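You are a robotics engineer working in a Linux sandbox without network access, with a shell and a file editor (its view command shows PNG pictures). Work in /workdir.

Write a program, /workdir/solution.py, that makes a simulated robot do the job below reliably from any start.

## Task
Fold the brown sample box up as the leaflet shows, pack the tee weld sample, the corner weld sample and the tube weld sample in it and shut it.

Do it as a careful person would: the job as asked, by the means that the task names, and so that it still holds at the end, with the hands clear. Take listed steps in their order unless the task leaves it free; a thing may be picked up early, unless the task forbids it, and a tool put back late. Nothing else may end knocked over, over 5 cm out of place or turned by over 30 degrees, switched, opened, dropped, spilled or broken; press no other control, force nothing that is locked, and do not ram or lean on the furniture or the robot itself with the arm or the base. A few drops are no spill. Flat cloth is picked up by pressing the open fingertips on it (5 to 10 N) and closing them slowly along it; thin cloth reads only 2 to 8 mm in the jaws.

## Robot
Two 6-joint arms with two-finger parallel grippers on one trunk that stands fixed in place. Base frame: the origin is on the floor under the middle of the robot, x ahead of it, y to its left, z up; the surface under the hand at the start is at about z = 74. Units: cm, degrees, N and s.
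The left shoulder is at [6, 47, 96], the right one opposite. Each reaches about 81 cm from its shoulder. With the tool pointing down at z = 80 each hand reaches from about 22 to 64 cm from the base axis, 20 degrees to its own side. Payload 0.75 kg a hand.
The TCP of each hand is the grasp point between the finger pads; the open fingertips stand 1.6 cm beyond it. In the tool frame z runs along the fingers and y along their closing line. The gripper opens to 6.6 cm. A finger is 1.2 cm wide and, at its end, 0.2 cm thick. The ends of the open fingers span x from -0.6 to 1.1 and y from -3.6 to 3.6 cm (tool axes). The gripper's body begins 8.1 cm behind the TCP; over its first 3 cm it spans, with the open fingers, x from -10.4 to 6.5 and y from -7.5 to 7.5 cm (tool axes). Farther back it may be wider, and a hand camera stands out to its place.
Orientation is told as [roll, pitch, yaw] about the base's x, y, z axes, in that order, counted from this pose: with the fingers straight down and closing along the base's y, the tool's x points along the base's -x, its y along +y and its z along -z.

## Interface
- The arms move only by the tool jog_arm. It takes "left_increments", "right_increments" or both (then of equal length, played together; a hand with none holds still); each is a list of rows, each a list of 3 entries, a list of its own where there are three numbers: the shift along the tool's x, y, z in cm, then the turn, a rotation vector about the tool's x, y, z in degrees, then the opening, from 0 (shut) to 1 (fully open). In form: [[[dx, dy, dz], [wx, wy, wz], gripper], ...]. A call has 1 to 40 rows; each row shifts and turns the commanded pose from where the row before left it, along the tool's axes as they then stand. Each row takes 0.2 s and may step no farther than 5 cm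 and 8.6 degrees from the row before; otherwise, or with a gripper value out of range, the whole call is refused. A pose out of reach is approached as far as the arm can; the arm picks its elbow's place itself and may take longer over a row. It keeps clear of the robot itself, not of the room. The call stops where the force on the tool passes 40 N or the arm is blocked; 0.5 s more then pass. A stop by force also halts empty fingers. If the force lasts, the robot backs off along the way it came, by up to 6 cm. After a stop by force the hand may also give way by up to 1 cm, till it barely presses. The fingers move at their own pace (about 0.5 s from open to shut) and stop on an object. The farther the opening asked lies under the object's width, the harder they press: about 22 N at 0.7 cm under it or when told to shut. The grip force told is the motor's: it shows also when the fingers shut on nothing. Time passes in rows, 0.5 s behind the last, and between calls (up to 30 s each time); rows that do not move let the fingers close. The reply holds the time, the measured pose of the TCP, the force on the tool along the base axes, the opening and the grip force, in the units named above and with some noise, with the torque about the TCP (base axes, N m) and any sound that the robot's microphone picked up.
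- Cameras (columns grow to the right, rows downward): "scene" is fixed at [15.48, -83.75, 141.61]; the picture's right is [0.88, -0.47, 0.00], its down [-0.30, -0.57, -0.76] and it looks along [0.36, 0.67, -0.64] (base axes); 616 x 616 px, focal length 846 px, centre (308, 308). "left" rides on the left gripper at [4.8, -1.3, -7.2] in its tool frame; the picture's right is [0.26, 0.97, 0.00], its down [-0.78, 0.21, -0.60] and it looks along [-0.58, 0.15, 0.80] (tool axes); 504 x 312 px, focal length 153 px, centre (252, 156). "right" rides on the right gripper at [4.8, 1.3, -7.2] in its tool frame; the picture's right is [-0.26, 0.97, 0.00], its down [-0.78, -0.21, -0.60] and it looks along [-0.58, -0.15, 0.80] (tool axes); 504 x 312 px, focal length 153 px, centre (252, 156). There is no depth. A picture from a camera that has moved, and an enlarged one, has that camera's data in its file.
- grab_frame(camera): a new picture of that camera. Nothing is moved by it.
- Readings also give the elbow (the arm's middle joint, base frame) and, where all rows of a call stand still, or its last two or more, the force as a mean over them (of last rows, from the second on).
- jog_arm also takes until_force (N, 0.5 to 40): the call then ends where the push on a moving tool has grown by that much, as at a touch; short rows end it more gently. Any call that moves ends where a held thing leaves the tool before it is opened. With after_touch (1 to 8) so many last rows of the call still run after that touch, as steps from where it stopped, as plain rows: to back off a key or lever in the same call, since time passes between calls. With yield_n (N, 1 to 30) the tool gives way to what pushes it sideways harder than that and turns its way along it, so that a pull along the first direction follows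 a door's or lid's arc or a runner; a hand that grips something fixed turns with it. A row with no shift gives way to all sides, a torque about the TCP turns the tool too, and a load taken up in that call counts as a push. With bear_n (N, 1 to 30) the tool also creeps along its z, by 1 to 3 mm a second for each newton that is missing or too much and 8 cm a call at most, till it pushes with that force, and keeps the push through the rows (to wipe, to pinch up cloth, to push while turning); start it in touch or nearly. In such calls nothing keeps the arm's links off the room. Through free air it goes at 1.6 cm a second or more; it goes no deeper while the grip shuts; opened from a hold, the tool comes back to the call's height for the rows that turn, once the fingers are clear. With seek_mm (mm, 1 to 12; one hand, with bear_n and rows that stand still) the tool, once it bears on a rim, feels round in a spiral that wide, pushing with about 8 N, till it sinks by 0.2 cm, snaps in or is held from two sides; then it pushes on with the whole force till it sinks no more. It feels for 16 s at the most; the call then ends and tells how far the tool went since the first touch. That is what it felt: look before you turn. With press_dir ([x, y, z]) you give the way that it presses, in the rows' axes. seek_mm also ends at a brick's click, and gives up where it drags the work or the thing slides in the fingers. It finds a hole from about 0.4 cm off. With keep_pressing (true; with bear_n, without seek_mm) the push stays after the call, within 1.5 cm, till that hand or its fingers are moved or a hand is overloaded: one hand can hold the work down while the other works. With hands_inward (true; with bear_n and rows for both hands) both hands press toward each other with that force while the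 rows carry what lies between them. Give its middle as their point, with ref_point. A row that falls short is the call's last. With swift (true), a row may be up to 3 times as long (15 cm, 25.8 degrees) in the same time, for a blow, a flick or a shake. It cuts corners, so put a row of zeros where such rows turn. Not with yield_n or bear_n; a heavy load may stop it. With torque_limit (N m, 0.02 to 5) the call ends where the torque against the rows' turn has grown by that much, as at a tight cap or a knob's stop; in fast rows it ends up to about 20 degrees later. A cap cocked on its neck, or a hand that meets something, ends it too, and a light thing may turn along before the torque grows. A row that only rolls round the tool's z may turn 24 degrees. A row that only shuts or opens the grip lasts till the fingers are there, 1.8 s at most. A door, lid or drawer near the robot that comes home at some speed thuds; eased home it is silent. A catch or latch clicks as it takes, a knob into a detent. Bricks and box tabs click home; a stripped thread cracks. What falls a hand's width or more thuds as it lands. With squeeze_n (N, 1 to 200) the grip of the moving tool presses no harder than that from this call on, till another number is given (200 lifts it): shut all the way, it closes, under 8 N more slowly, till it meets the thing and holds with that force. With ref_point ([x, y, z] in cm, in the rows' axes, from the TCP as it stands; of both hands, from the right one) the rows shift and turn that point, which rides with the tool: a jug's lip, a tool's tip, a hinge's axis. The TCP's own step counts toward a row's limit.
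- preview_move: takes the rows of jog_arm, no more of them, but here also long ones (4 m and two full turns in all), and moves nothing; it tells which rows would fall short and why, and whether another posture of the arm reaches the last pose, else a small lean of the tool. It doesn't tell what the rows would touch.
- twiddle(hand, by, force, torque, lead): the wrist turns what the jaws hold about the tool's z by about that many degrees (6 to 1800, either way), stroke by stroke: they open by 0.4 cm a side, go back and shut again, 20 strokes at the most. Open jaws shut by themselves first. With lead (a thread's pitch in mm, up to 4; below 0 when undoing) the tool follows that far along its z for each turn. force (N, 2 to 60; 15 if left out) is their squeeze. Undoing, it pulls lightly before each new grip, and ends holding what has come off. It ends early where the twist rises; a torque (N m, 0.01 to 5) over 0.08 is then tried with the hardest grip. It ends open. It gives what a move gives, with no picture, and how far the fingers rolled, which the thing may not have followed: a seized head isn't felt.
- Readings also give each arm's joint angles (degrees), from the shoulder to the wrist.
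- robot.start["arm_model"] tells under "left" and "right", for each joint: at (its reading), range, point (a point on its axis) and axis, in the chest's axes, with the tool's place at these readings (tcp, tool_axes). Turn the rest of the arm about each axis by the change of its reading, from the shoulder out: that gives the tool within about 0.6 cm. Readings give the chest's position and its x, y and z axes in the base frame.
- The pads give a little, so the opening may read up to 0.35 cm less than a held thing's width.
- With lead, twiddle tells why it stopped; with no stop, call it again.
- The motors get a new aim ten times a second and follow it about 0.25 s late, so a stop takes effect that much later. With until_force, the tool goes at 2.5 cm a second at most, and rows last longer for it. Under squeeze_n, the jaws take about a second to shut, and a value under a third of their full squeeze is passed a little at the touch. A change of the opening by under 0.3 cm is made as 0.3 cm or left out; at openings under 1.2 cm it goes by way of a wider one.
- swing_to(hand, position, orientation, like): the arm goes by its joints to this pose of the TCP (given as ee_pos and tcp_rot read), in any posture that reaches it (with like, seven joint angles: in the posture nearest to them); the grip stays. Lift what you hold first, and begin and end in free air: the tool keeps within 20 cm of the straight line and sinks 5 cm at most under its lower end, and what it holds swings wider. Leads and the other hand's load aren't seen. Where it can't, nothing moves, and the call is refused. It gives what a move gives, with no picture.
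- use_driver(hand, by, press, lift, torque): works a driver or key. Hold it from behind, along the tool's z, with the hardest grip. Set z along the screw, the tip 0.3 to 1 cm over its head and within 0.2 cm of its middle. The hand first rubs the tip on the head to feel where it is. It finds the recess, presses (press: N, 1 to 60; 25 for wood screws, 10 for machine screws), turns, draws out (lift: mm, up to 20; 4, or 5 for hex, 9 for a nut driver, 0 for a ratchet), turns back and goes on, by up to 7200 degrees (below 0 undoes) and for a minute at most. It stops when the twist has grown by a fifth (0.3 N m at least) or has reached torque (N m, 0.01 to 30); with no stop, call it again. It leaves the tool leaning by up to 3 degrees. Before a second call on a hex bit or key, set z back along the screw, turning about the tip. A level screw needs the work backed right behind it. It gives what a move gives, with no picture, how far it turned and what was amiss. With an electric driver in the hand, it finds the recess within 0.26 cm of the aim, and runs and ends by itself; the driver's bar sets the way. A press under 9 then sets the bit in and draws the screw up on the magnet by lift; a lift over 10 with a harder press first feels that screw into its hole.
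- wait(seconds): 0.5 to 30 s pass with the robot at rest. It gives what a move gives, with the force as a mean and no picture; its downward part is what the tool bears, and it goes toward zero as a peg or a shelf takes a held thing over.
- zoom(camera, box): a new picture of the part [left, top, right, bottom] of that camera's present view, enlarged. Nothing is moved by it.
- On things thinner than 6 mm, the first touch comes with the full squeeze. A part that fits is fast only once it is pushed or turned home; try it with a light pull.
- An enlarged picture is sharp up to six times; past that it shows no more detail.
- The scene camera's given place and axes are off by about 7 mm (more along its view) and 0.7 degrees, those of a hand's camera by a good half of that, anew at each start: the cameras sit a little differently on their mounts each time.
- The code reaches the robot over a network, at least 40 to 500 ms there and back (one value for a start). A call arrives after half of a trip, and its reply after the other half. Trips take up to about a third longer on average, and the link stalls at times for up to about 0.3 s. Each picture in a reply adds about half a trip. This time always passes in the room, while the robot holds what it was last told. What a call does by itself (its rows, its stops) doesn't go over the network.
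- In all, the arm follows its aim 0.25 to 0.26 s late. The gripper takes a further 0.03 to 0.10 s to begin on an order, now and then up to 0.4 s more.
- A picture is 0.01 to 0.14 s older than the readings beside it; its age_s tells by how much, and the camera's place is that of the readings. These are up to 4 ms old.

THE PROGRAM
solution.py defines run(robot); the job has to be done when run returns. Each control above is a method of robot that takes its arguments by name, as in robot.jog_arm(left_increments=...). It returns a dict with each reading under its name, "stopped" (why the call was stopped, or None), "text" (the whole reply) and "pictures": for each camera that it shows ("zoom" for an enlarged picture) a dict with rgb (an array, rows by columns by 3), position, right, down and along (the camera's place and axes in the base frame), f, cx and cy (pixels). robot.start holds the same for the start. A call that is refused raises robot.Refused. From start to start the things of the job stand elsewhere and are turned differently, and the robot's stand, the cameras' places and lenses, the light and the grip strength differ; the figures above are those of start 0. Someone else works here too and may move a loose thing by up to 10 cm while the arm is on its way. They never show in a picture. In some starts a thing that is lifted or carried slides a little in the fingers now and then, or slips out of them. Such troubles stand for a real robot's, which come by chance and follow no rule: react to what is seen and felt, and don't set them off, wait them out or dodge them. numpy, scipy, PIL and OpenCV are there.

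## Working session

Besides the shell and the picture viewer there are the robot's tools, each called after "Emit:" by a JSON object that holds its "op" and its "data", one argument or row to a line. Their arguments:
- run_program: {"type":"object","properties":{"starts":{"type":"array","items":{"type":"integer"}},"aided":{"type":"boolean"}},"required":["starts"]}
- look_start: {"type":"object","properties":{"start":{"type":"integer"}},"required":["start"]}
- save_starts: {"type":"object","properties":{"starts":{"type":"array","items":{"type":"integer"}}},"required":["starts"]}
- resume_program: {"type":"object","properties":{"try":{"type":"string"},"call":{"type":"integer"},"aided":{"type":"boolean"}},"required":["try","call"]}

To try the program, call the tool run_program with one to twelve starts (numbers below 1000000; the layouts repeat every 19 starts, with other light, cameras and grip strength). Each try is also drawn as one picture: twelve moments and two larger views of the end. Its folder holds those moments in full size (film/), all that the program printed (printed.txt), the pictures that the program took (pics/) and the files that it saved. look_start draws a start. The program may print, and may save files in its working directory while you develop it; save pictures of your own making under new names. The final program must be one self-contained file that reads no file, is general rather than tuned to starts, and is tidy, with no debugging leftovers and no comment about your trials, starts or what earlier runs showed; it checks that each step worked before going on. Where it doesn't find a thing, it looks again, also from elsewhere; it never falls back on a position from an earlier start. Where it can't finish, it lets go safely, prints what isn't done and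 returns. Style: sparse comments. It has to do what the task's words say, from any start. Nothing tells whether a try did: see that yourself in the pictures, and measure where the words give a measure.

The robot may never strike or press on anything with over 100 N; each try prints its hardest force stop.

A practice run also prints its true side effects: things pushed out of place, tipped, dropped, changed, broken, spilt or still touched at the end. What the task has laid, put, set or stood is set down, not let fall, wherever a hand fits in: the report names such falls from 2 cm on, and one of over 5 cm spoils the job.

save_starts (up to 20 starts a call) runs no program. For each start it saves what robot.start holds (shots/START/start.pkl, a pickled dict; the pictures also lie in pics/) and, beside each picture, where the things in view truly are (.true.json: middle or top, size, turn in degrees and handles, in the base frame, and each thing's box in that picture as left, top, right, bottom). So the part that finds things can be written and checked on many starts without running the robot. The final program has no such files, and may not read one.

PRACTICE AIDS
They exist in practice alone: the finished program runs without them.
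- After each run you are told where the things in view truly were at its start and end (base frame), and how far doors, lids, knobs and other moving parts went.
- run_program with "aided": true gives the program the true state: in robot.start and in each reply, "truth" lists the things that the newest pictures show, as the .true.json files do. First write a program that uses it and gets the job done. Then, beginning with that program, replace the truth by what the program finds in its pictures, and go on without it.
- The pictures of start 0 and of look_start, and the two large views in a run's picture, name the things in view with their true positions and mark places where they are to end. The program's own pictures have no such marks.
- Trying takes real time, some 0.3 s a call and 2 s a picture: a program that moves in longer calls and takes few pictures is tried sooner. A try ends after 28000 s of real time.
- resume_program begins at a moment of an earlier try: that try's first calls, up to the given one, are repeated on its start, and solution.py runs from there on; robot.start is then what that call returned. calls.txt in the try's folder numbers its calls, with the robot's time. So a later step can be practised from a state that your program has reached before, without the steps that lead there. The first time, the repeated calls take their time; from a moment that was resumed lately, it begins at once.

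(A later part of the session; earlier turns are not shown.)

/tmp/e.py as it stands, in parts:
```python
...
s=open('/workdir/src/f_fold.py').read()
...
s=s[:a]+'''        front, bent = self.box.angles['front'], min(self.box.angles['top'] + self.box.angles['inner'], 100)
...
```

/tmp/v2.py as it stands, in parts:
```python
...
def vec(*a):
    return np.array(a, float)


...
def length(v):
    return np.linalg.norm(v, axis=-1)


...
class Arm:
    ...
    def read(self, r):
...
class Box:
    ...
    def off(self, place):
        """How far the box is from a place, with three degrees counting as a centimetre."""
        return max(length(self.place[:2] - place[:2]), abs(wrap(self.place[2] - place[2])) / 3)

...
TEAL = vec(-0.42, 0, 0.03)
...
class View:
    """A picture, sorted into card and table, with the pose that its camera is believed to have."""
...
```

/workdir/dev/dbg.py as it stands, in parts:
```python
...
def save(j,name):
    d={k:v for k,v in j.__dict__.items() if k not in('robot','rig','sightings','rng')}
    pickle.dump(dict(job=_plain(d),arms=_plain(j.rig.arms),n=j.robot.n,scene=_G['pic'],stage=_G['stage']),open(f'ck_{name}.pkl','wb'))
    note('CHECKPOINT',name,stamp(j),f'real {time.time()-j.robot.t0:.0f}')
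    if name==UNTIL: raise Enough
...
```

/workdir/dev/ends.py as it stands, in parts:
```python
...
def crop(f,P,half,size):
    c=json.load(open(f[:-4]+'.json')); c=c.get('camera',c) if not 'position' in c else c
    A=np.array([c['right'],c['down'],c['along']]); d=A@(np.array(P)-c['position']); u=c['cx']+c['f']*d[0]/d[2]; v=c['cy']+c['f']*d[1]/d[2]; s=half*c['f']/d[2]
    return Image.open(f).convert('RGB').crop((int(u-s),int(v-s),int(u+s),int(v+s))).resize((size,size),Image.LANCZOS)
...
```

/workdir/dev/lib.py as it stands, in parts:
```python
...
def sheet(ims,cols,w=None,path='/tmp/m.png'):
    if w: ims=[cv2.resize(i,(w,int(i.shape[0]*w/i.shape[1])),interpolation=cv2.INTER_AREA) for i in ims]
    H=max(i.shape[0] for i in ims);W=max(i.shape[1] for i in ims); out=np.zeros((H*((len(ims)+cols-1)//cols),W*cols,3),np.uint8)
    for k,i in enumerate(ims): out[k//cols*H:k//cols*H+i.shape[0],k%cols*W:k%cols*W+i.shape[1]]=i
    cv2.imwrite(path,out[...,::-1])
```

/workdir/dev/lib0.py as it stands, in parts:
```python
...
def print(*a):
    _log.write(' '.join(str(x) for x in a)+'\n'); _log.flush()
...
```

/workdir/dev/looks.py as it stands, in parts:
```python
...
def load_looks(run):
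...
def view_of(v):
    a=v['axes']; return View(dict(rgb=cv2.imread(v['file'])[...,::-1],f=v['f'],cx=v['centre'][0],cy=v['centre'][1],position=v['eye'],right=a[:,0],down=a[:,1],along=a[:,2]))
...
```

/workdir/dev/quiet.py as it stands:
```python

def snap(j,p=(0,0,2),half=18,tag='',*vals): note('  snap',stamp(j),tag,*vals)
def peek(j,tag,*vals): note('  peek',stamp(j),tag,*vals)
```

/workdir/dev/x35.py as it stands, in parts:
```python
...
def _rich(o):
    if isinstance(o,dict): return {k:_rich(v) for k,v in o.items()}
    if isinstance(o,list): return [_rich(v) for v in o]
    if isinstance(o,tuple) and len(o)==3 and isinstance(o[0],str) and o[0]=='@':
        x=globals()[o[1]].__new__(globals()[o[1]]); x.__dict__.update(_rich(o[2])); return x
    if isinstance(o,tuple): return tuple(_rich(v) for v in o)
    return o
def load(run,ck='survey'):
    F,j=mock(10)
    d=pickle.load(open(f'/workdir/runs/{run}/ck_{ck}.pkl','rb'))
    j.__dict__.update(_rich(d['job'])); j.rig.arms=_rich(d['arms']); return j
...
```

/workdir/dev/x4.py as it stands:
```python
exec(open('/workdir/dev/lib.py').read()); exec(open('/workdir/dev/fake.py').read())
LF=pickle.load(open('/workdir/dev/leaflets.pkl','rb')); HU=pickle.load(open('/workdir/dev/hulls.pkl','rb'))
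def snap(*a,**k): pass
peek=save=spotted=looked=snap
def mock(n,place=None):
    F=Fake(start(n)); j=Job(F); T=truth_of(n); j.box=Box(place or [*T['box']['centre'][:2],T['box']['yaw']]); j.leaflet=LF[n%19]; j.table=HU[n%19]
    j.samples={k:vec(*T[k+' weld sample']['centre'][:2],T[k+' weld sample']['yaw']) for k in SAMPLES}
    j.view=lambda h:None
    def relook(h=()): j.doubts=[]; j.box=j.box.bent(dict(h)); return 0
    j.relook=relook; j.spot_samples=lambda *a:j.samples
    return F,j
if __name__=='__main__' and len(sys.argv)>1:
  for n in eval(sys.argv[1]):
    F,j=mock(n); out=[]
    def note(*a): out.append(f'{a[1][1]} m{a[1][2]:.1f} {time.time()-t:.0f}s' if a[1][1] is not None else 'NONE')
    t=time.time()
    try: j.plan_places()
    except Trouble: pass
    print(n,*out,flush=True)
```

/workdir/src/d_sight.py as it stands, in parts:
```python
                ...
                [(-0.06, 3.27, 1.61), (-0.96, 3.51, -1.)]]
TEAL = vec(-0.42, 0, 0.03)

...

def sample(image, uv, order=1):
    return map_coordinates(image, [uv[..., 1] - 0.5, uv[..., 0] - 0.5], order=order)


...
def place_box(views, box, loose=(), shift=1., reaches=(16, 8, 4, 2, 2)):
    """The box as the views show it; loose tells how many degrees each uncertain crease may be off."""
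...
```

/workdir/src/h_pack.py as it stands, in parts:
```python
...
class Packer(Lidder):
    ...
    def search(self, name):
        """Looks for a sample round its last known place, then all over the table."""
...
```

View /tmp/m.png

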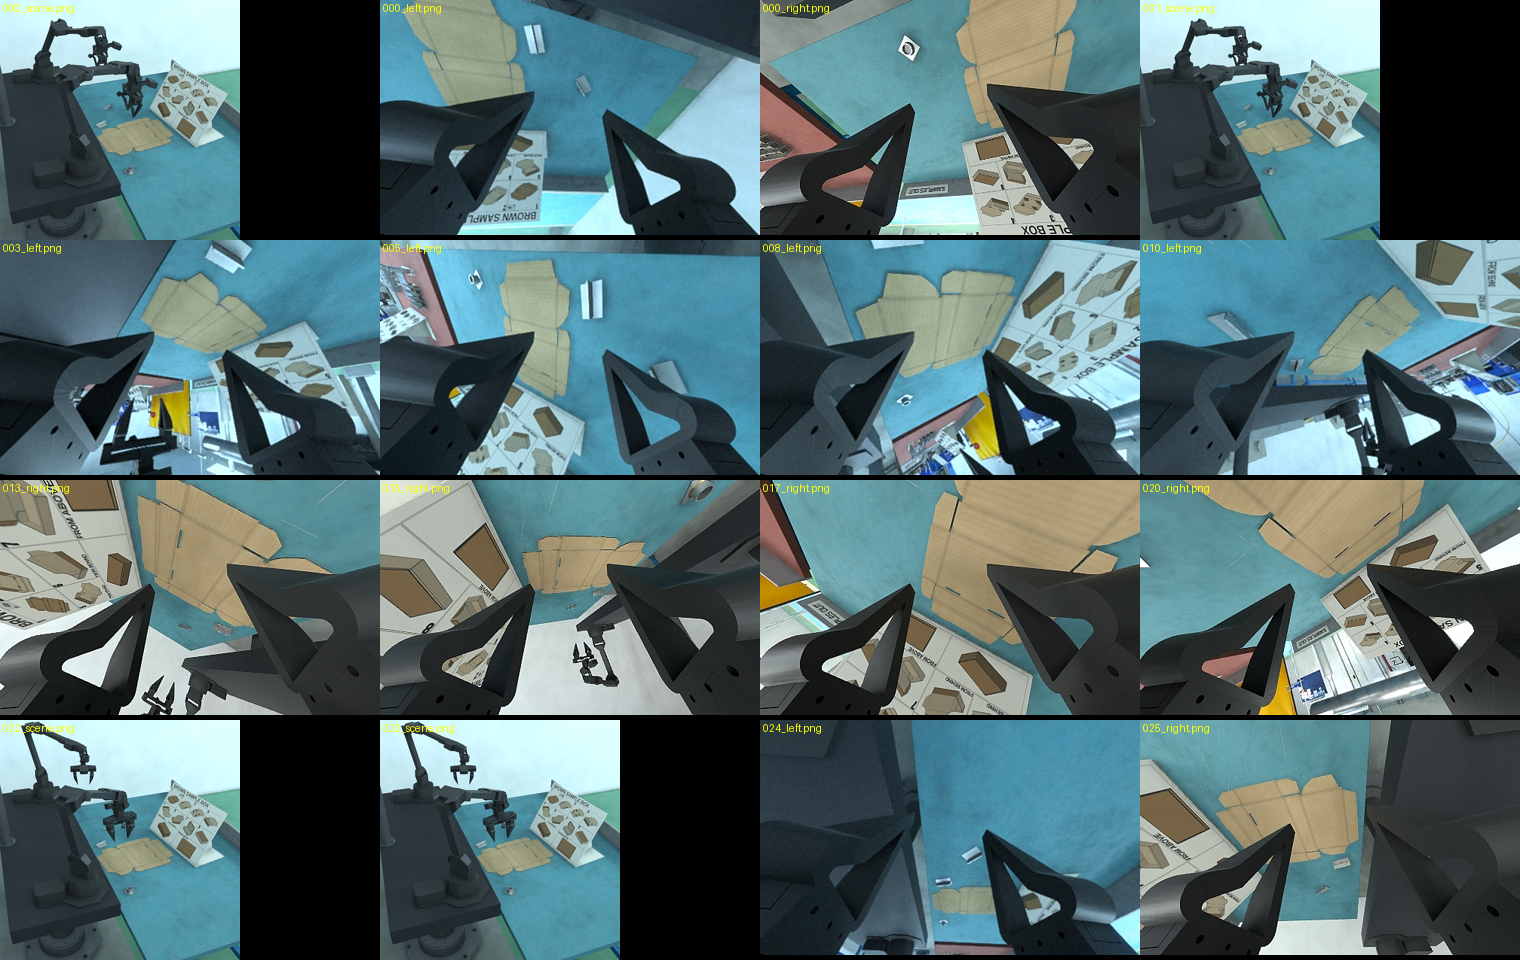

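```bash
cd /workdir && cat > dev/z1.py <<'EOF'
exec(open('/workdir/dev/lib.py').read())
from PIL import Image
def pic(f):
    c=json.load(open(f[:-4]+'.json')); c['rgb']=np.array(Image.open(f).convert('RGB')); return c
num=lambda f:int(f.split('/')[-1].split('_')[0])
if __name__=='__main__':
  fs=sorted(glob.glob('/workdir/runs/116_start2023/pics/*.png'),key=num)[:16]; ims=[]
  for f in fs:
    p=pic(f); v=View(p); g=v.rgb[p['rgb'].min(-1)>20]/p['rgb'][p['rgb'].min(-1)>20]
    print(f.split('/')[-1],np.log(g.mean(0)),v.card.mean().round(3),v.table.mean().round(3))
    im=v.rgb.clip(0,255).astype(np.uint8); im[v.card]=(255,160,0); im[v.table]=(0,120,120); ims.append(cv2.resize(im,(380,240)))
  sheet(ims,4)
EOF
python3 dev/z1.py
```

```text
000_scene.png [ 0.19  0.   -0.07] 0.043 0.25
000_left.png [-0.17  0.   -0.06] 0.0 0.808
000_right.png [ 0.05  0.   -0.02] 0.17 0.327
001_scene.png [ 0.18  0.   -0.07] 0.042 0.251
003_left.png [-0.16  0.   -0.09] 0.001 0.783
005_left.png [-0.17  0.   -0.06] 0.0 0.8
008_left.png [-0.16  0.   -0.05] 0.001 0.727
010_left.png [-0.18  0.   -0.06] 0.0 0.843
013_right.png [ 0.08  0.   -0.02] 0.197 0.179
015_right.png [ 0.09  0.   -0.03] 0.105 0.188
017_right.png [ 0.02  0.   -0.02] 0.3 0.235
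020_right.png [ 0.03  0.   -0.02] 0.187 0.295
022_scene.png [ 0.18  0.   -0.07] 0.042 0.249
023_scene.png [ 0.18  0.   -0.07] 0.042 0.25
024_left.png [-0.13  0.   -0.1 ] 0.0 0.835
025_right.png [ 0.06  0.   -0.02] 0.117 0.232
```

View /tmp/m.png

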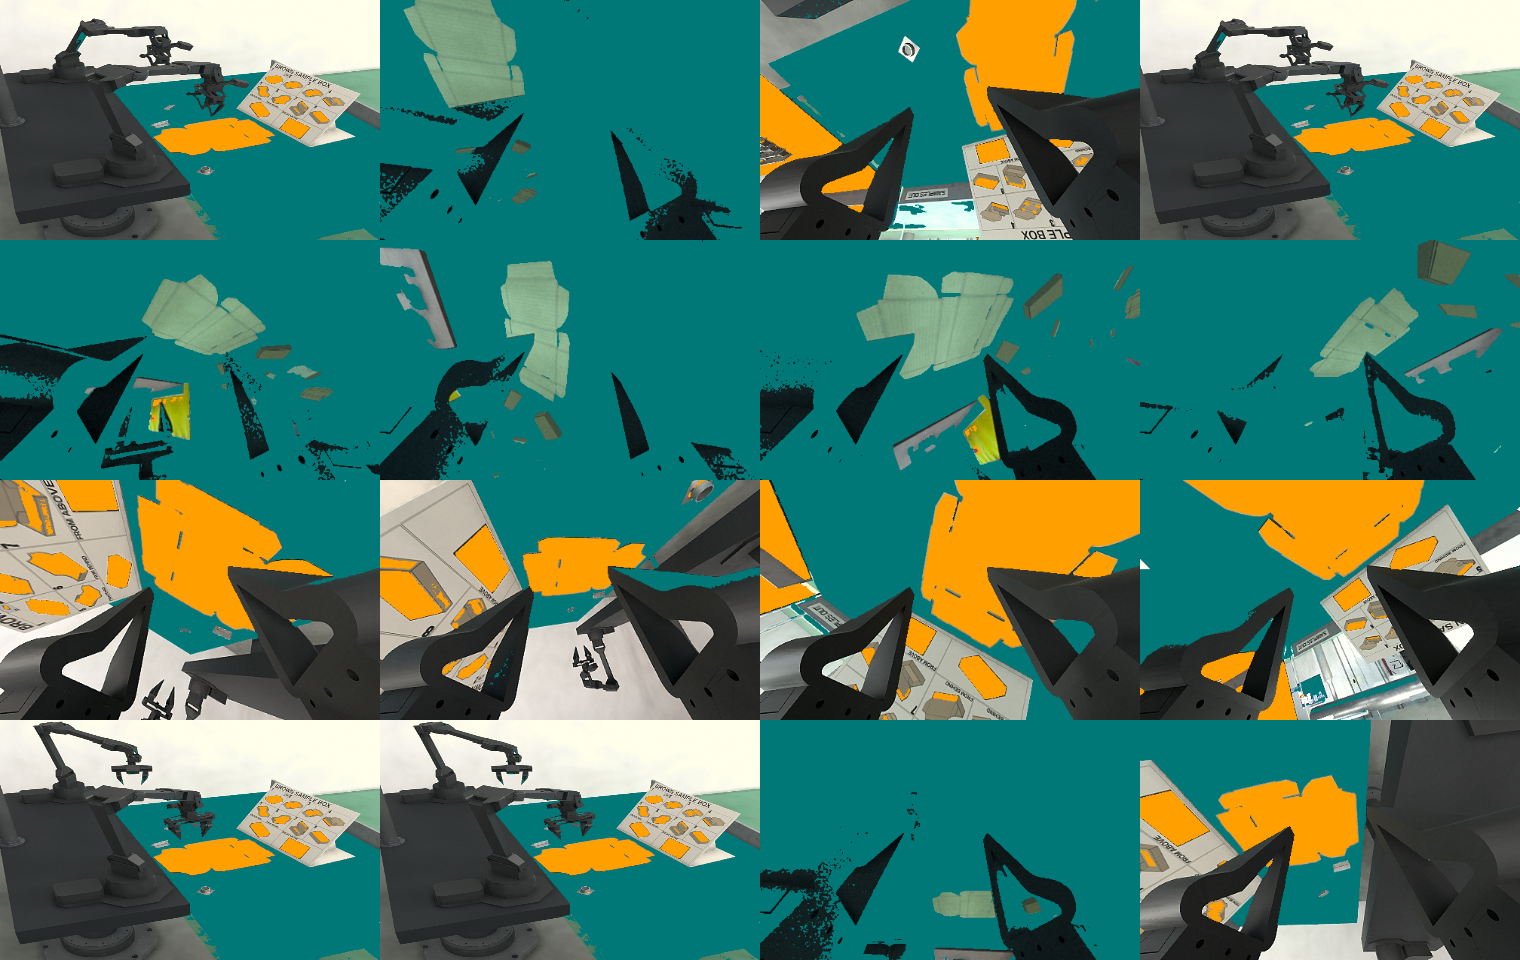

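```bash
cd /workdir && ls shots | wc -l; ls -d runs/*/pics | wc -l; du -sh runs; df -h /workdir | tail -1; cat > dev/z2.py <<'EOF'
import sys; __name__='x'; exec(open('/workdir/dev/z1.py').read())
seen={}
for f in glob.glob('/workdir/runs/*/pics/000_scene.png')+glob.glob('/workdir/shots/*/pics/000_scene.png'):
    n=int(re.search(r'(?:start|shots/)(\d+)',f).group(1))
    if 'runs' in f and not open(os.path.dirname(f)+'/../calls.txt').readline().startswith('1 '): continue
    seen.setdefault(n,f)
print(len(seen)); pickle.dump(seen,open('/workdir/dev/firsts.pkl','wb'))
ims=[]
for n in [2023,2013,2004,2002,1000,1005,230,0]:
  for cam in ('scene','left','right'):
    rgb=pic(seen[n].replace('scene',cam))['rgb']; s=cv2.blur(rgb,(3,3))[::3,::3].reshape(-1,3); s=s[(s.sum(1)>100)&(s.max(1)<250)]+1.
    t=np.log(s/s[:,1:2]); H=np.histogram2d(t[:,0],t[:,2],100,[[-1,1],[-1,1]])[0]
    im=cv2.applyColorMap((np.log1p(H)/np.log1p(H.max())*255).astype(np.uint8),cv2.COLORMAP_INFERNO)[...,::-1]; im=cv2.resize(im,(250,250),interpolation=0).copy()
    cv2.line(im,(125,0),(125,250),(0,255,0)); cv2.line(im,(0,125),(250,125),(0,255,0)); cv2.putText(im,f'{n} {cam}',(3,14),0,0.5,(255,255,255)); ims.append(im)
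sheet(ims,6)
EOF
python3 dev/z2.py
```

```text
99
275
15G	runs
/dev/vda        252G   17G   66G  20% /Traceback (most recent call last):
  File "/workdir/dev/z2.py", line 5, in <module>
    if 'runs' in f and not open(os.path.dirname(f)+'/../calls.txt').readline().startswith('1 '): continue
                           ~~~~^^^^^^^^^^^^^^^^^^^^^^^^^^^^^^^^^^^^
FileNotFoundError: [Errno 2] No such file or directory: '/workdir/runs/015_start16/pics/../calls.txt'
```

View /tmp/m.png

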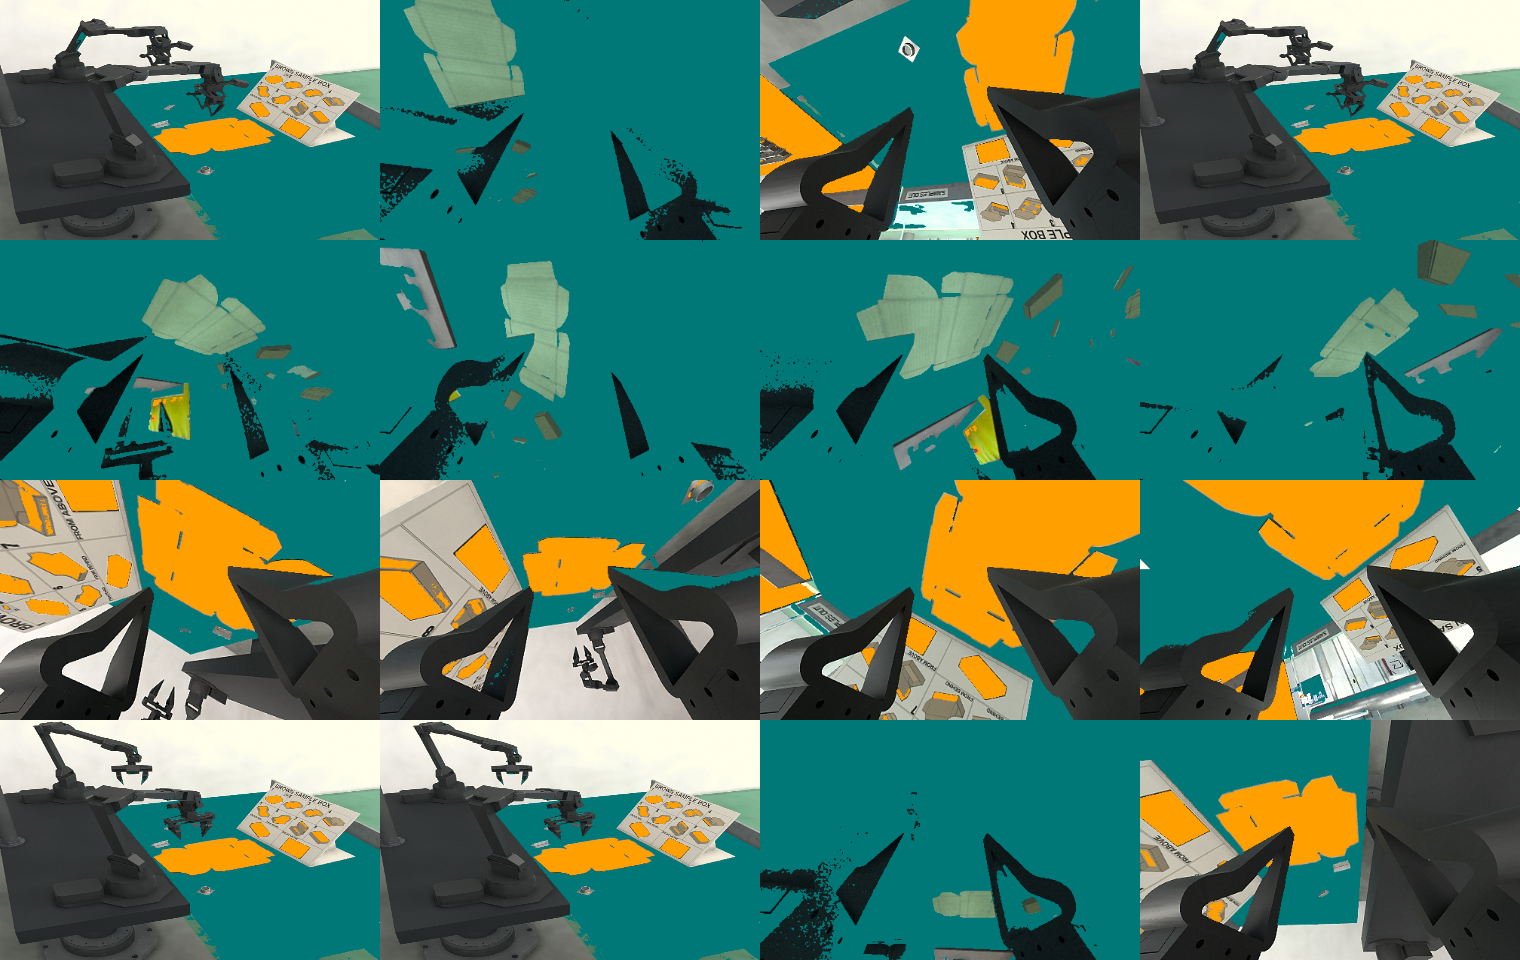

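```bash
cd /workdir && sed -i '/calls.txt/d' dev/z2.py && python3 dev/z2.py
```

```text
226
```

View /tmp/m.png

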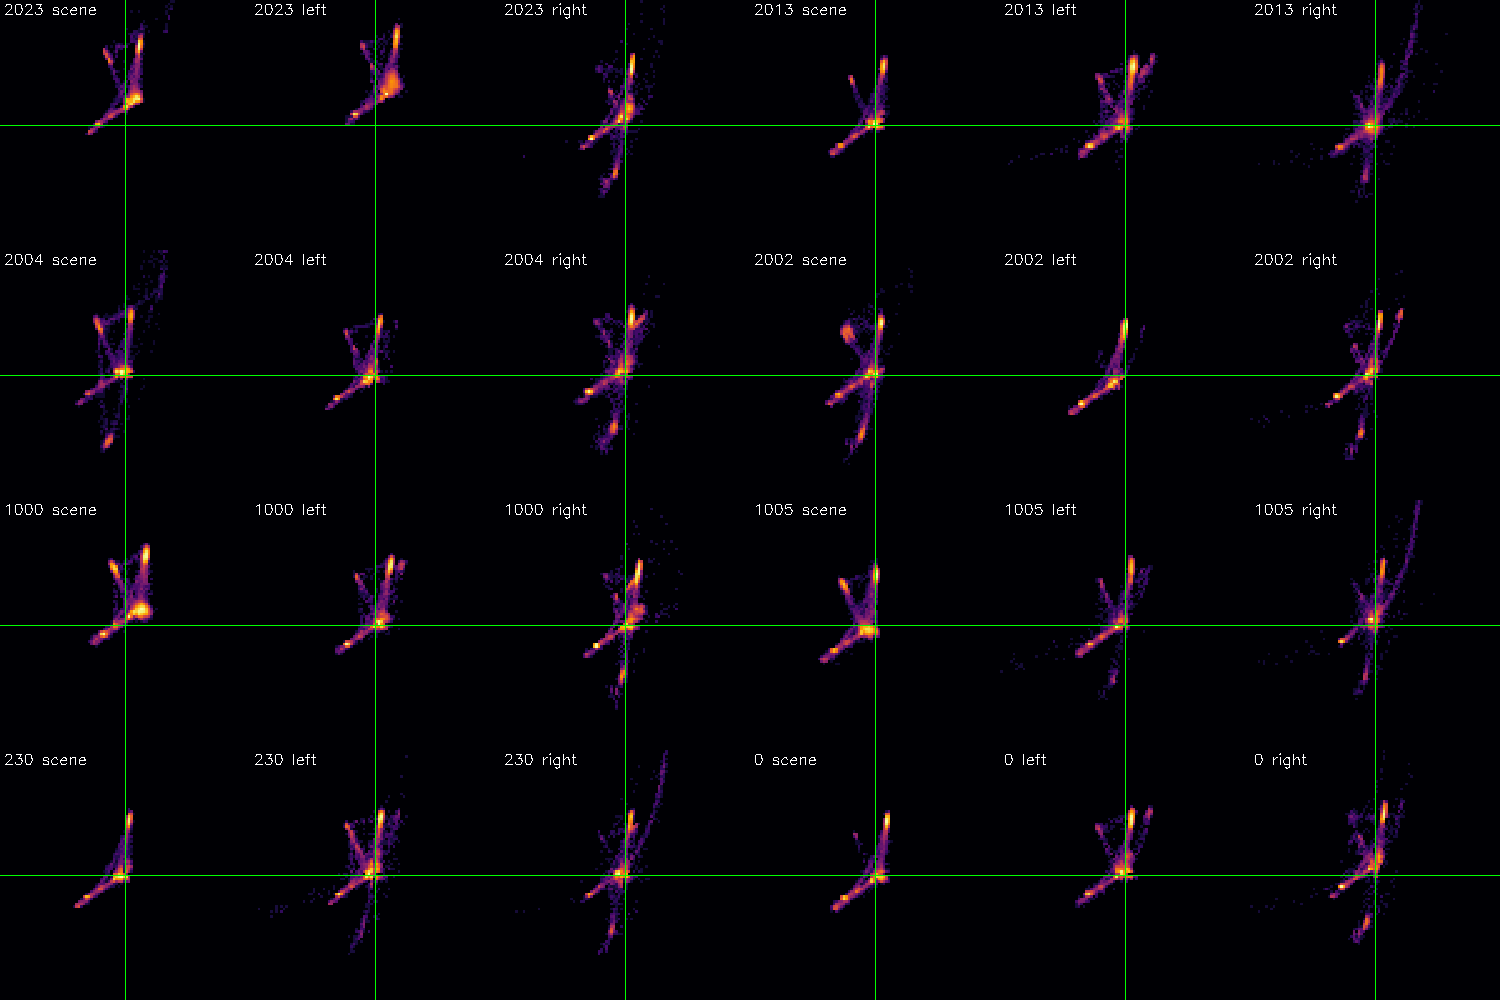

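```bash
cd /workdir && cat > dev/z3.py <<'EOF'
import sys; __name__='x'; exec(open('/workdir/dev/z1.py').read())
TINTS = np.array([(0, 0, 0), (-0.42, 0, 0.03), (0.16, 0, -0.27)])
def tints_of(rgb):
    some = rgb[::3, ::3].reshape(-1, 3)
    some = some[some.sum(1) > 150] + 1.
    return np.log(some / some[:, 1:2])
def cast(tints,sig=2,eps=2e-5,pr=0.2):
    casts = np.arange(-0.5, 0.51, 0.02)
    counts = [cv2.GaussianBlur(np.histogram2d(*(tints - tint).T[::2], 51, [(-0.51, 0.51)] * 2)[0], (0, 0), sig) for tint in TINTS]
    scores = np.log(np.array(counts) + eps * len(tints) + 1e-3).sum(0) - (casts[:, None]**2 + casts**2) / (2*pr**2)
    i, j = np.unravel_index(scores.argmax(), scores.shape)
    return vec(casts[i], 0, casts[j])
def refine(tints,usual):
    for spread in (0.2, 0.12):
        usual = np.median(np.r_[tints[length(tints - usual) < spread], [usual] * 100], 0)
    return usual
if len(sys.argv)==1:
    seen=pickle.load(open('/workdir/dev/firsts.pkl','rb')); C=[];D=[]
    for n,f in seen.items():
        for cam in ('scene','left','right'):
            t=tints_of(pic(f.replace('scene',cam))['rgb']); c=cast(t); a,b=refine(t,TEAL),refine(t,TEAL+c); C.append(c); D.append(b-TEAL-c)
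            if length(a-b)>0.03 or length(c)>0.22: print(n,cam,c,a-TEAL,b-TEAL)
    C=np.array(C); print(len(C),C.mean(0),C.std(0),C.min(0),C.max(0)); D=np.array(D); print(D.mean(0),D.std(0),D.min(0),D.max(0))
EOF
python3 dev/z3.py
```

```text
2023 scene [-0.18  0.    0.06] [-0.19  0.    0.08] [-0.22  0.    0.08]
2023 left [-0.26  0.    0.12] [0.17 0.   0.06] [-0.28  0.    0.14]
678 [-0.01  0.   -0.02] [0.03 0.   0.03] [-0.26  0.   -0.12] [0.08 0.   0.12]
[-0.01  0.    0.03] [0.02 0.   0.01] [-0.04  0.    0.  ] [0.04 0.   0.05]
```

```bash
cd /workdir && cat > dev/z4.py <<'EOF'
import sys; sys.argv+=['x']; exec(open('/workdir/dev/z3.py').read())
rng=np.random.default_rng(0); bad=[0,0,0]; N=0; worst=[]
for d in sorted(glob.glob('/workdir/runs/11[2356]_*')):
    fs=sorted(glob.glob(d+'/pics/*.png'),key=num); ref={c:cast(tints_of(pic(d+f'/pics/000_{c}.png')['rgb'])) for c in ('scene','left','right')}
    for f in fs[::3]:
        rgb=pic(f)['rgb']; r=ref[f[:-4].split('_')[-1]]; t=tints_of(rgb); c=cast(t); N+=1
        a,b=refine(t,TEAL),refine(t,TEAL+c)
        if length(c-r)>0.1: bad[0]+=1; print(f[13:],'cast',c,r)
        if length(a-b)>0.04 and '2023' not in d: bad[1]+=1; print(f[13:],'differs',a-TEAL,b-TEAL,r)
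        k=vec(rng.uniform(-.35,.35),0,rng.uniform(-.25,.25))-r; c2=cast(tints_of((rgb*np.exp(k-k.max()/2)).clip(0,255).round()))
        if length(c2-k-r)>0.1: bad[2]+=1; worst.append((f[13:],(k+r).round(2),c2))
print(N,bad); [print(*w) for w in worst[:25]]
EOF
python3 dev/z4.py | tail -70
```

```text
/112_start1001/pics/157_left.png differs [ 0.08  0.   -0.03] [ 0.18  0.   -0.04] [ 0.02  0.   -0.04]
/112_start1001/pics/174_left.png differs [ 0.07  0.   -0.03] [ 0.18  0.   -0.04] [ 0.02  0.   -0.04]
/112_start1002/pics/395_left.png differs [ 0.02  0.   -0.01] [ 0.17  0.   -0.02] [ 0.04  0.   -0.04]
/112_start1011/pics/410_left.png differs [0.02 0.   0.  ] [-0.04  0.   -0.02] [-0.06  0.   -0.02]
/113_start1012/pics/308_left.png differs [0. 0. 0.] [ 0.02  0.   -0.04] [ 0.    0.   -0.02]
/113_start1012/pics/317_left.png differs [0. 0. 0.] [ 0.02  0.   -0.04] [ 0.    0.   -0.02]
/113_start1016/pics/196_left.png differs [ 0.12  0.   -0.  ] [-0.02  0.    0.01] [-0.04  0.   -0.02]
/113_start1018/pics/384_left.png differs [0.01 0.   0.  ] [ 0.07  0.   -0.02] [0. 0. 0.]
/115_start2012/pics/312_left.png differs [0. 0. 0.] [ 0.02  0.   -0.06] [ 0.    0.   -0.06]
/115_start2012/pics/355_left.png differs [0. 0. 0.] [ 0.    0.   -0.08] [ 0.    0.   -0.06]
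/116_start2018/pics/386_right.png differs [0.03 0.   0.  ] [ 0.1   0.   -0.03] [ 0.    0.   -0.04]
/116_start2018/pics/395_right.png differs [0. 0. 0.] [ 0.02  0.   -0.04] [ 0.    0.   -0.04]
/116_start2018/pics/469_right.png differs [0.04 0.   0.  ] [ 0.06  0.   -0.04] [ 0.    0.   -0.04]
/116_start2027/pics/320_left.png differs [ 0.05  0.   -0.06] [ 0.12  0.   -0.06] [ 0.02  0.   -0.08]
3585 [0, 14, 0]
```

```bash
cd /workdir && cat dev/looks.py; cat dev/showlook.py | head -30; python3 - <<'EOF'
import glob
from PIL import Image,ImageDraw
fs=sorted(glob.glob('/workdir/runs/116_start2013/pics/*.png'),key=lambda f:int(f.split('/')[-1].split('_')[0]))
print([f.split('/')[-1] for f in fs[-42:]])
EOF
s() { awk -v a=$2 -v b=$3 '$1>=a && $1<=b {d=$2-p; printf "%s:%s%.1f ", $1, substr($4,1,1), d} {p=$2}' runs/116_start$1/calls.txt; echo; echo; }; s 2013 170 260
```

```text
import hashlib
src=open('/workdir/dev/dbg.py').read(); exec(src[src.index('def _rich'):src.index('class Enough')])
def load_looks(run):
    out=[]
    with open(f'/workdir/runs/{run}/looks.pkl','rb') as f:
        while True:
            try: out.append(pickle.load(f))
            except EOFError: break
    cache=f'/workdir/runs/{run}/md5.json'
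    if not os.path.exists(cache):
        json.dump({hashlib.md5(np.ascontiguousarray(cv2.imread(p)[...,::-1]).tobytes()).hexdigest():p for p in glob.glob(f'/workdir/runs/{run}/pics/*.png') if 'zoom' not in p},open(cache,'w'))
    M=json.load(open(cache))
    for d in out:
        for v in d['views']: v['file']=M.get(v['md5'])
    return out
def view_of(v):
    a=v['axes']; return View(dict(rgb=cv2.imread(v['file'])[...,::-1],f=v['f'],cx=v['centre'][0],cy=v['centre'][1],position=v['eye'],right=a[:,0],down=a[:,1],along=a[:,2]))
def arm_of(d,h):
    a=Arm.__new__(Arm); a.shoulder=d['shoulders'][h]; a.name=h; return a
# showlook.py RUN:call ... -> /tmp/m.png, the three views with outline points (green matched, red missed)
import sys
args=sys.argv[1:]; sys.argv=sys.argv[:1]
exec(open('/workdir/dev/x4.py').read()); exec(open('/workdir/dev/looks.py').read())
rows=[]
for a in args:
    run,n=a.split(':'); d=min(load_looks(run),key=lambda d:abs(d['n']+3-int(n))); box=_rich(d['found']).bent(d['hoped']) if 1 else None; row=[]
    for v in d['views']:
        V=view_of(v); im=V.rgb.clip(0,255).astype(np.uint8)[...,::-1].copy()
        k=np.zeros_like(im); k[V.card]=(0,140,255); k[V.table]=(255,120,0)
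        _,_,uv,nn,sc=V.outline(box.frames()); st=nn*np.maximum(3,0.35*sc)[:,None]; bad=(sample(V.kind,uv-st,0)<0)|(sample(V.kind,uv+st,0)>0)
        for p,b in zip(uv,bad): cv2.circle(im,tuple(p.astype(int)),1,(0,0,255) if b else (0,255,0),-1)
        print(a,v['cam'],len(uv),bad.sum())
        if v['cam']!='scene': row+=[cv2.resize(x,(378,234)) for x in (im,k)]
    rows.append(np.hstack(row))
cv2.imwrite('/tmp/m.png',np.vstack(rows))
['190_left.png', '191_right.png', '192_scene.png', '199_left.png', '200_right.png', '201_scene.png', '204_left.png', '205_right.png', '206_scene.png', '214_left.png', '215_right.png', '216_scene.png', '218_left.png', '219_right.png', '220_scene.png', '226_left.png', '227_right.png', '228_scene.png', '230_left.png', '231_right.png', '232_scene.png', '236_left.png', '237_right.png', '238_scene.png', '240_left.png', '241_right.png', '242_scene.png', '252_left.png', '253_right.png', '254_scene.png', '256_left.png', '257_right.png', '258_scene.png', '266_left.png', '267_right.png', '268_scene.png', '270_left.png', '271_right.png', '272_scene.png', '278_left.png', '279_right.png', '280_scene.png']
170:j2.2 171:j1.3 172:j6.0 173:j3.6 174:g0.1 175:g0.2 176:g0.2 177:j5.3 178:j2.3 179:g0.1 180:g0.2 181:g0.2 182:j1.6 183:j1.6 184:j2.1 185:j0.8 186:j0.8 187:j0.8 188:j2.6 189:g0.1 190:g0.1 191:g0.2 192:j3.1 193:g0.1 194:g0.1 195:g0.2 196:j3.6 197:j2.2 198:j1.2 199:j5.0 200:j3.4 201:g0.2 202:g0.1 203:g0.2 204:j3.9 205:g0.1 206:g0.2 207:g0.2 208:j4.2 209:j5.1 210:j3.4 211:g0.1 212:g0.2 213:g0.2 214:j4.7 215:g0.1 216:g0.2 217:g0.2 218:j3.4 219:j5.0 220:j3.3 221:j0.8 222:j2.3 223:j3.6 224:s0.9 225:s0.9 226:g0.1 227:g0.2 228:g0.1 229:j5.0 230:g0.2 231:g0.1 232:g0.2 233:j1.6 234:j1.7 235:j3.2 236:j1.0 237:j0.8 238:j0.9 239:j2.5 240:g0.1 241:g0.2 242:g0.1 243:j3.5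 244:g0.2 245:g0.1 246:g0.2 247:j1.7 248:j2.2 249:j1.2 250:j5.5 251:j3.5 252:g0.1 253:g0.1 254:g0.2 255:j4.7 256:j3.2 257:j3.0 
```

```bash
cd /workdir && cat > dev/z5.py <<'EOF'
import sys,glob,json,numpy as np
from PIL import Image,ImageDraw
d='/workdir/runs/'+sys.argv[1]; lo,hi=int(sys.argv[2]),int(sys.argv[3]); P=np.array(eval(sys.argv[4])); half=float(sys.argv[5]); cams=sys.argv[6:] or ['left','right','scene']
num=lambda f:int(f.split('/')[-1].split('_')[0])
fs=[f for f in sorted(glob.glob(d+'/pics/*.png'),key=num) if lo<=num(f)<=hi and f[:-4].split('_')[-1] in cams]
S=250; W=Image.new('RGB',(6*S,S*((len(fs)+5)//6))); D=ImageDraw.Draw(W)
for i,f in enumerate(fs):
    c=json.load(open(f[:-4]+'.json')); A=np.array([c['right'],c['down'],c['along']]); e=A@(P-c['position']); u,v,s=c['cx']+c['f']*e[0]/e[2],c['cy']+c['f']*e[1]/e[2],abs(c['f']/e[2])*half
    im=Image.open(f).convert('RGB')
    W.paste((im.crop((int(u-s),int(v-s),int(u+s),int(v+s))) if 'scene' in f else im.crop((72,0,432,312))).resize((S,S),Image.LANCZOS),(i%6*S,i//6*S)); D.text((i%6*S+3,i//6*S+2),f.split('/')[-1],fill=(255,255,0))
W.save('/tmp/m.png')
EOF
python3 dev/z5.py 116_start2013 204 280 "(43,-6,76)" 17 right scene
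```

```text
(no output)
```

View /tmp/m.png

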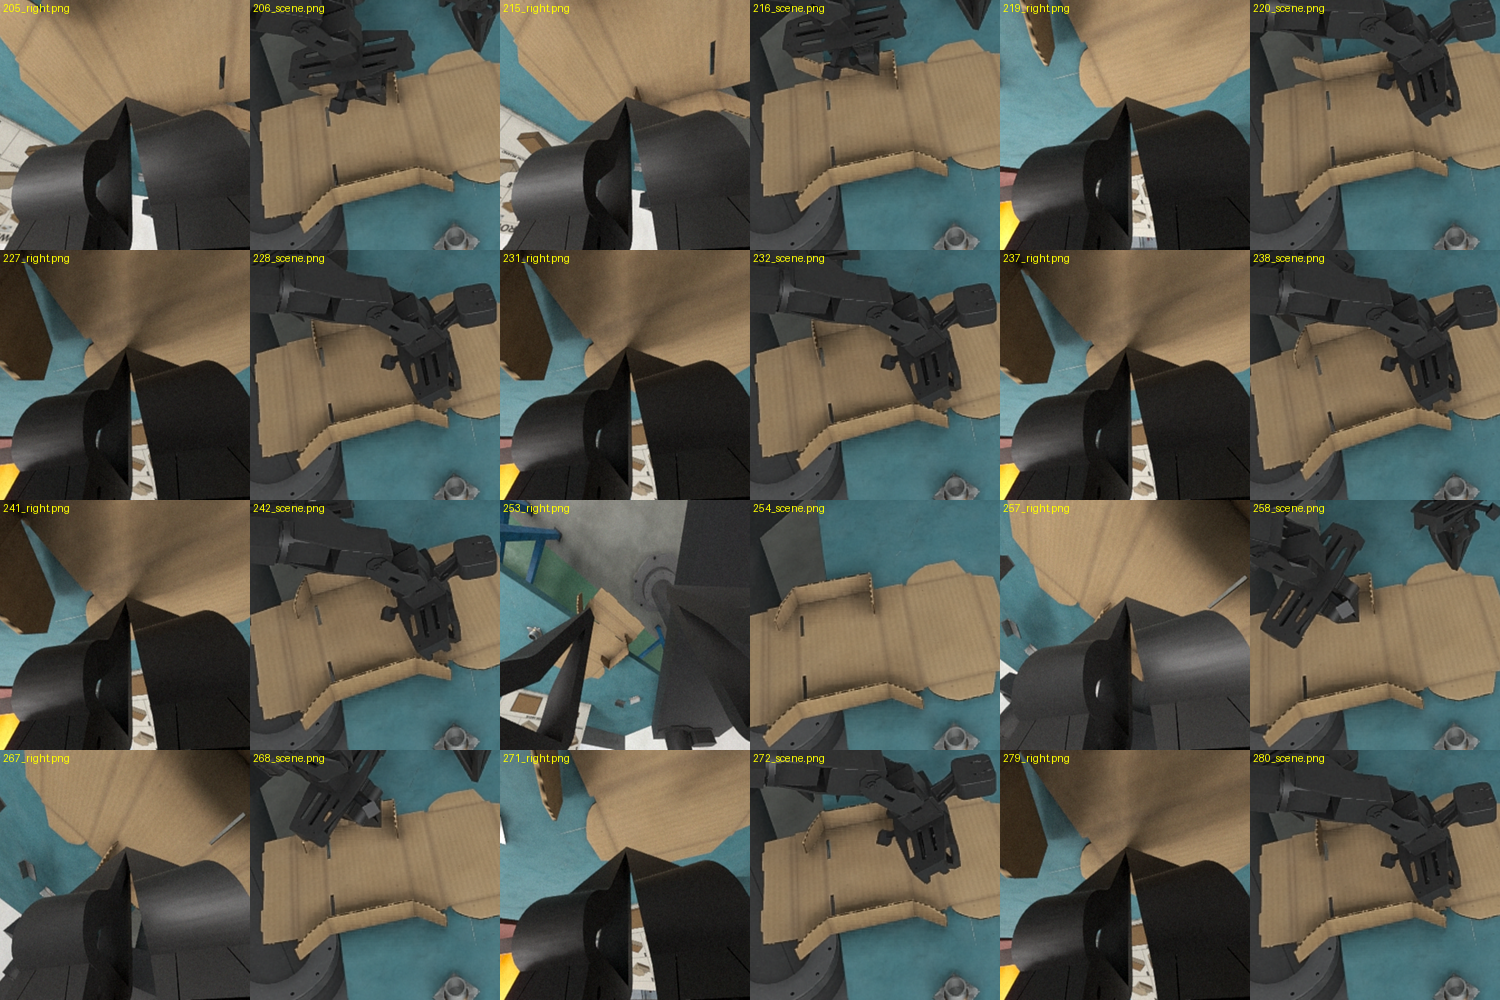

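```bash
cd /workdir && cp -r src src_v10 && cat > /tmp/p8.py <<'EOF'
exec(open('/workdir/dev/p.py').read())
s=open('/workdir/src/d_sight.py').read()
a=s.index("TEAL = vec("); b=s.index("def sample(image")
s=s[:a]+'''TINTS = {'grey': (0.01, -0.03), 'table': (-0.42, 0.03), 'card': (0.17, -0.3)}  # logs of red and of blue over green


def balanced(rgb):
    """A picture without its colour cast, which is the shift that best accounts for all the known tints at once."""
    some = rgb[::3, ::3].reshape(-1, 3)
    some = some[some.sum(1) > 150] + 1.
    tints, casts = np.log(some[:, ::2] / some[:, 1:2]), np.linspace(-0.5, 0.5, 51)
    counts = np.array([cv2.GaussianBlur(np.histogram2d(*(tints - tint).T, 51, [(-0.51, 0.51)] * 2)[0], (0, 0), 2) for tint in TINTS.values()])
    scores = np.log(counts + 2e-5 * len(tints) + 1e-3).sum(0) - (casts[:, None]**2 + casts**2) / 0.08
    red, blue = casts[list(np.unravel_index(scores.argmax(), scores.shape))]
    return (rgb * np.exp([-red, 0, -blue])).astype(np.float32)


'''+s[b:]
open('/workdir/src/d_sight.py','w').write(s)
EOF
python3 /tmp/p8.py && grep -n TEAL src/*.py; cat > dev/z6.py <<'EOF'
exec(open('/workdir/dev/lib.py').read()); exec(open('/workdir/dev/looks.py').read())
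new=balanced; s=open('/workdir/src_v10/d_sight.py').read(); exec(s[s.index('TEAL = vec('):s.index('def sample(image')]); old=balanced
T=[]
for r in sorted(glob.glob('/workdir/runs/111_*')):
    out=[]
    for d in load_looks(os.path.basename(r))[::5]:
        if not all(v['file'] for v in d['views']): continue
        box=_rich(d['found']); row=[]
        for balanced in (old,new):
            b,m,x=place_box([view_of(v) for v in d['views']],box,reaches=(3,2)); row+=[m,x,b.off(box.place)]
        out.append(row)
    out=np.array(out); T.append(out); print(r[-8:],len(out),out.mean(0),(out[:,4]/(out[:,3]+1)-out[:,1]/(out[:,0]+1)).max().round(3))
print(np.concatenate(T).mean(0))
EOF
python3 dev/z6.py; dev/mk.sh fold_sides "" dev/quiet.py
```

```text
start221 14 [404.36  14.71   0.01 404.43  14.79   0.01] 0.007
start222 13 [379.15   7.     0.   379.31   7.08   0.  ] 0.008
start230 12 [413.5   20.33   0.   414.    18.75   0.  ] 0.012
start231 12 [407.25   3.33   0.01 406.92   3.42   0.01] 0.003
start232 12 [419.33  30.83   0.01 420.58  31.42   0.01] 0.018
start233 13 [357.85  12.15   0.   356.69  10.54   0.  ] 0.002
start234 11 [381.    15.     0.   380.82  14.09   0.  ] 0.008
start235 13 [349.15   9.46   0.01 348.46   9.54   0.01] 0.005
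start236 14 [430.71   3.93   0.   429.21   3.57   0.01] 0.011
start237 15 [418.13   6.53   0.   418.33   5.8    0.01] 0.0
start238 12 [356.67  14.92   0.   360.92  15.17   0.01] 0.012
start239 12 [392.42   6.17   0.   392.25   6.33   0.  ] 0.005
[393.1   11.78   0.   393.26  11.46   0.01]
```

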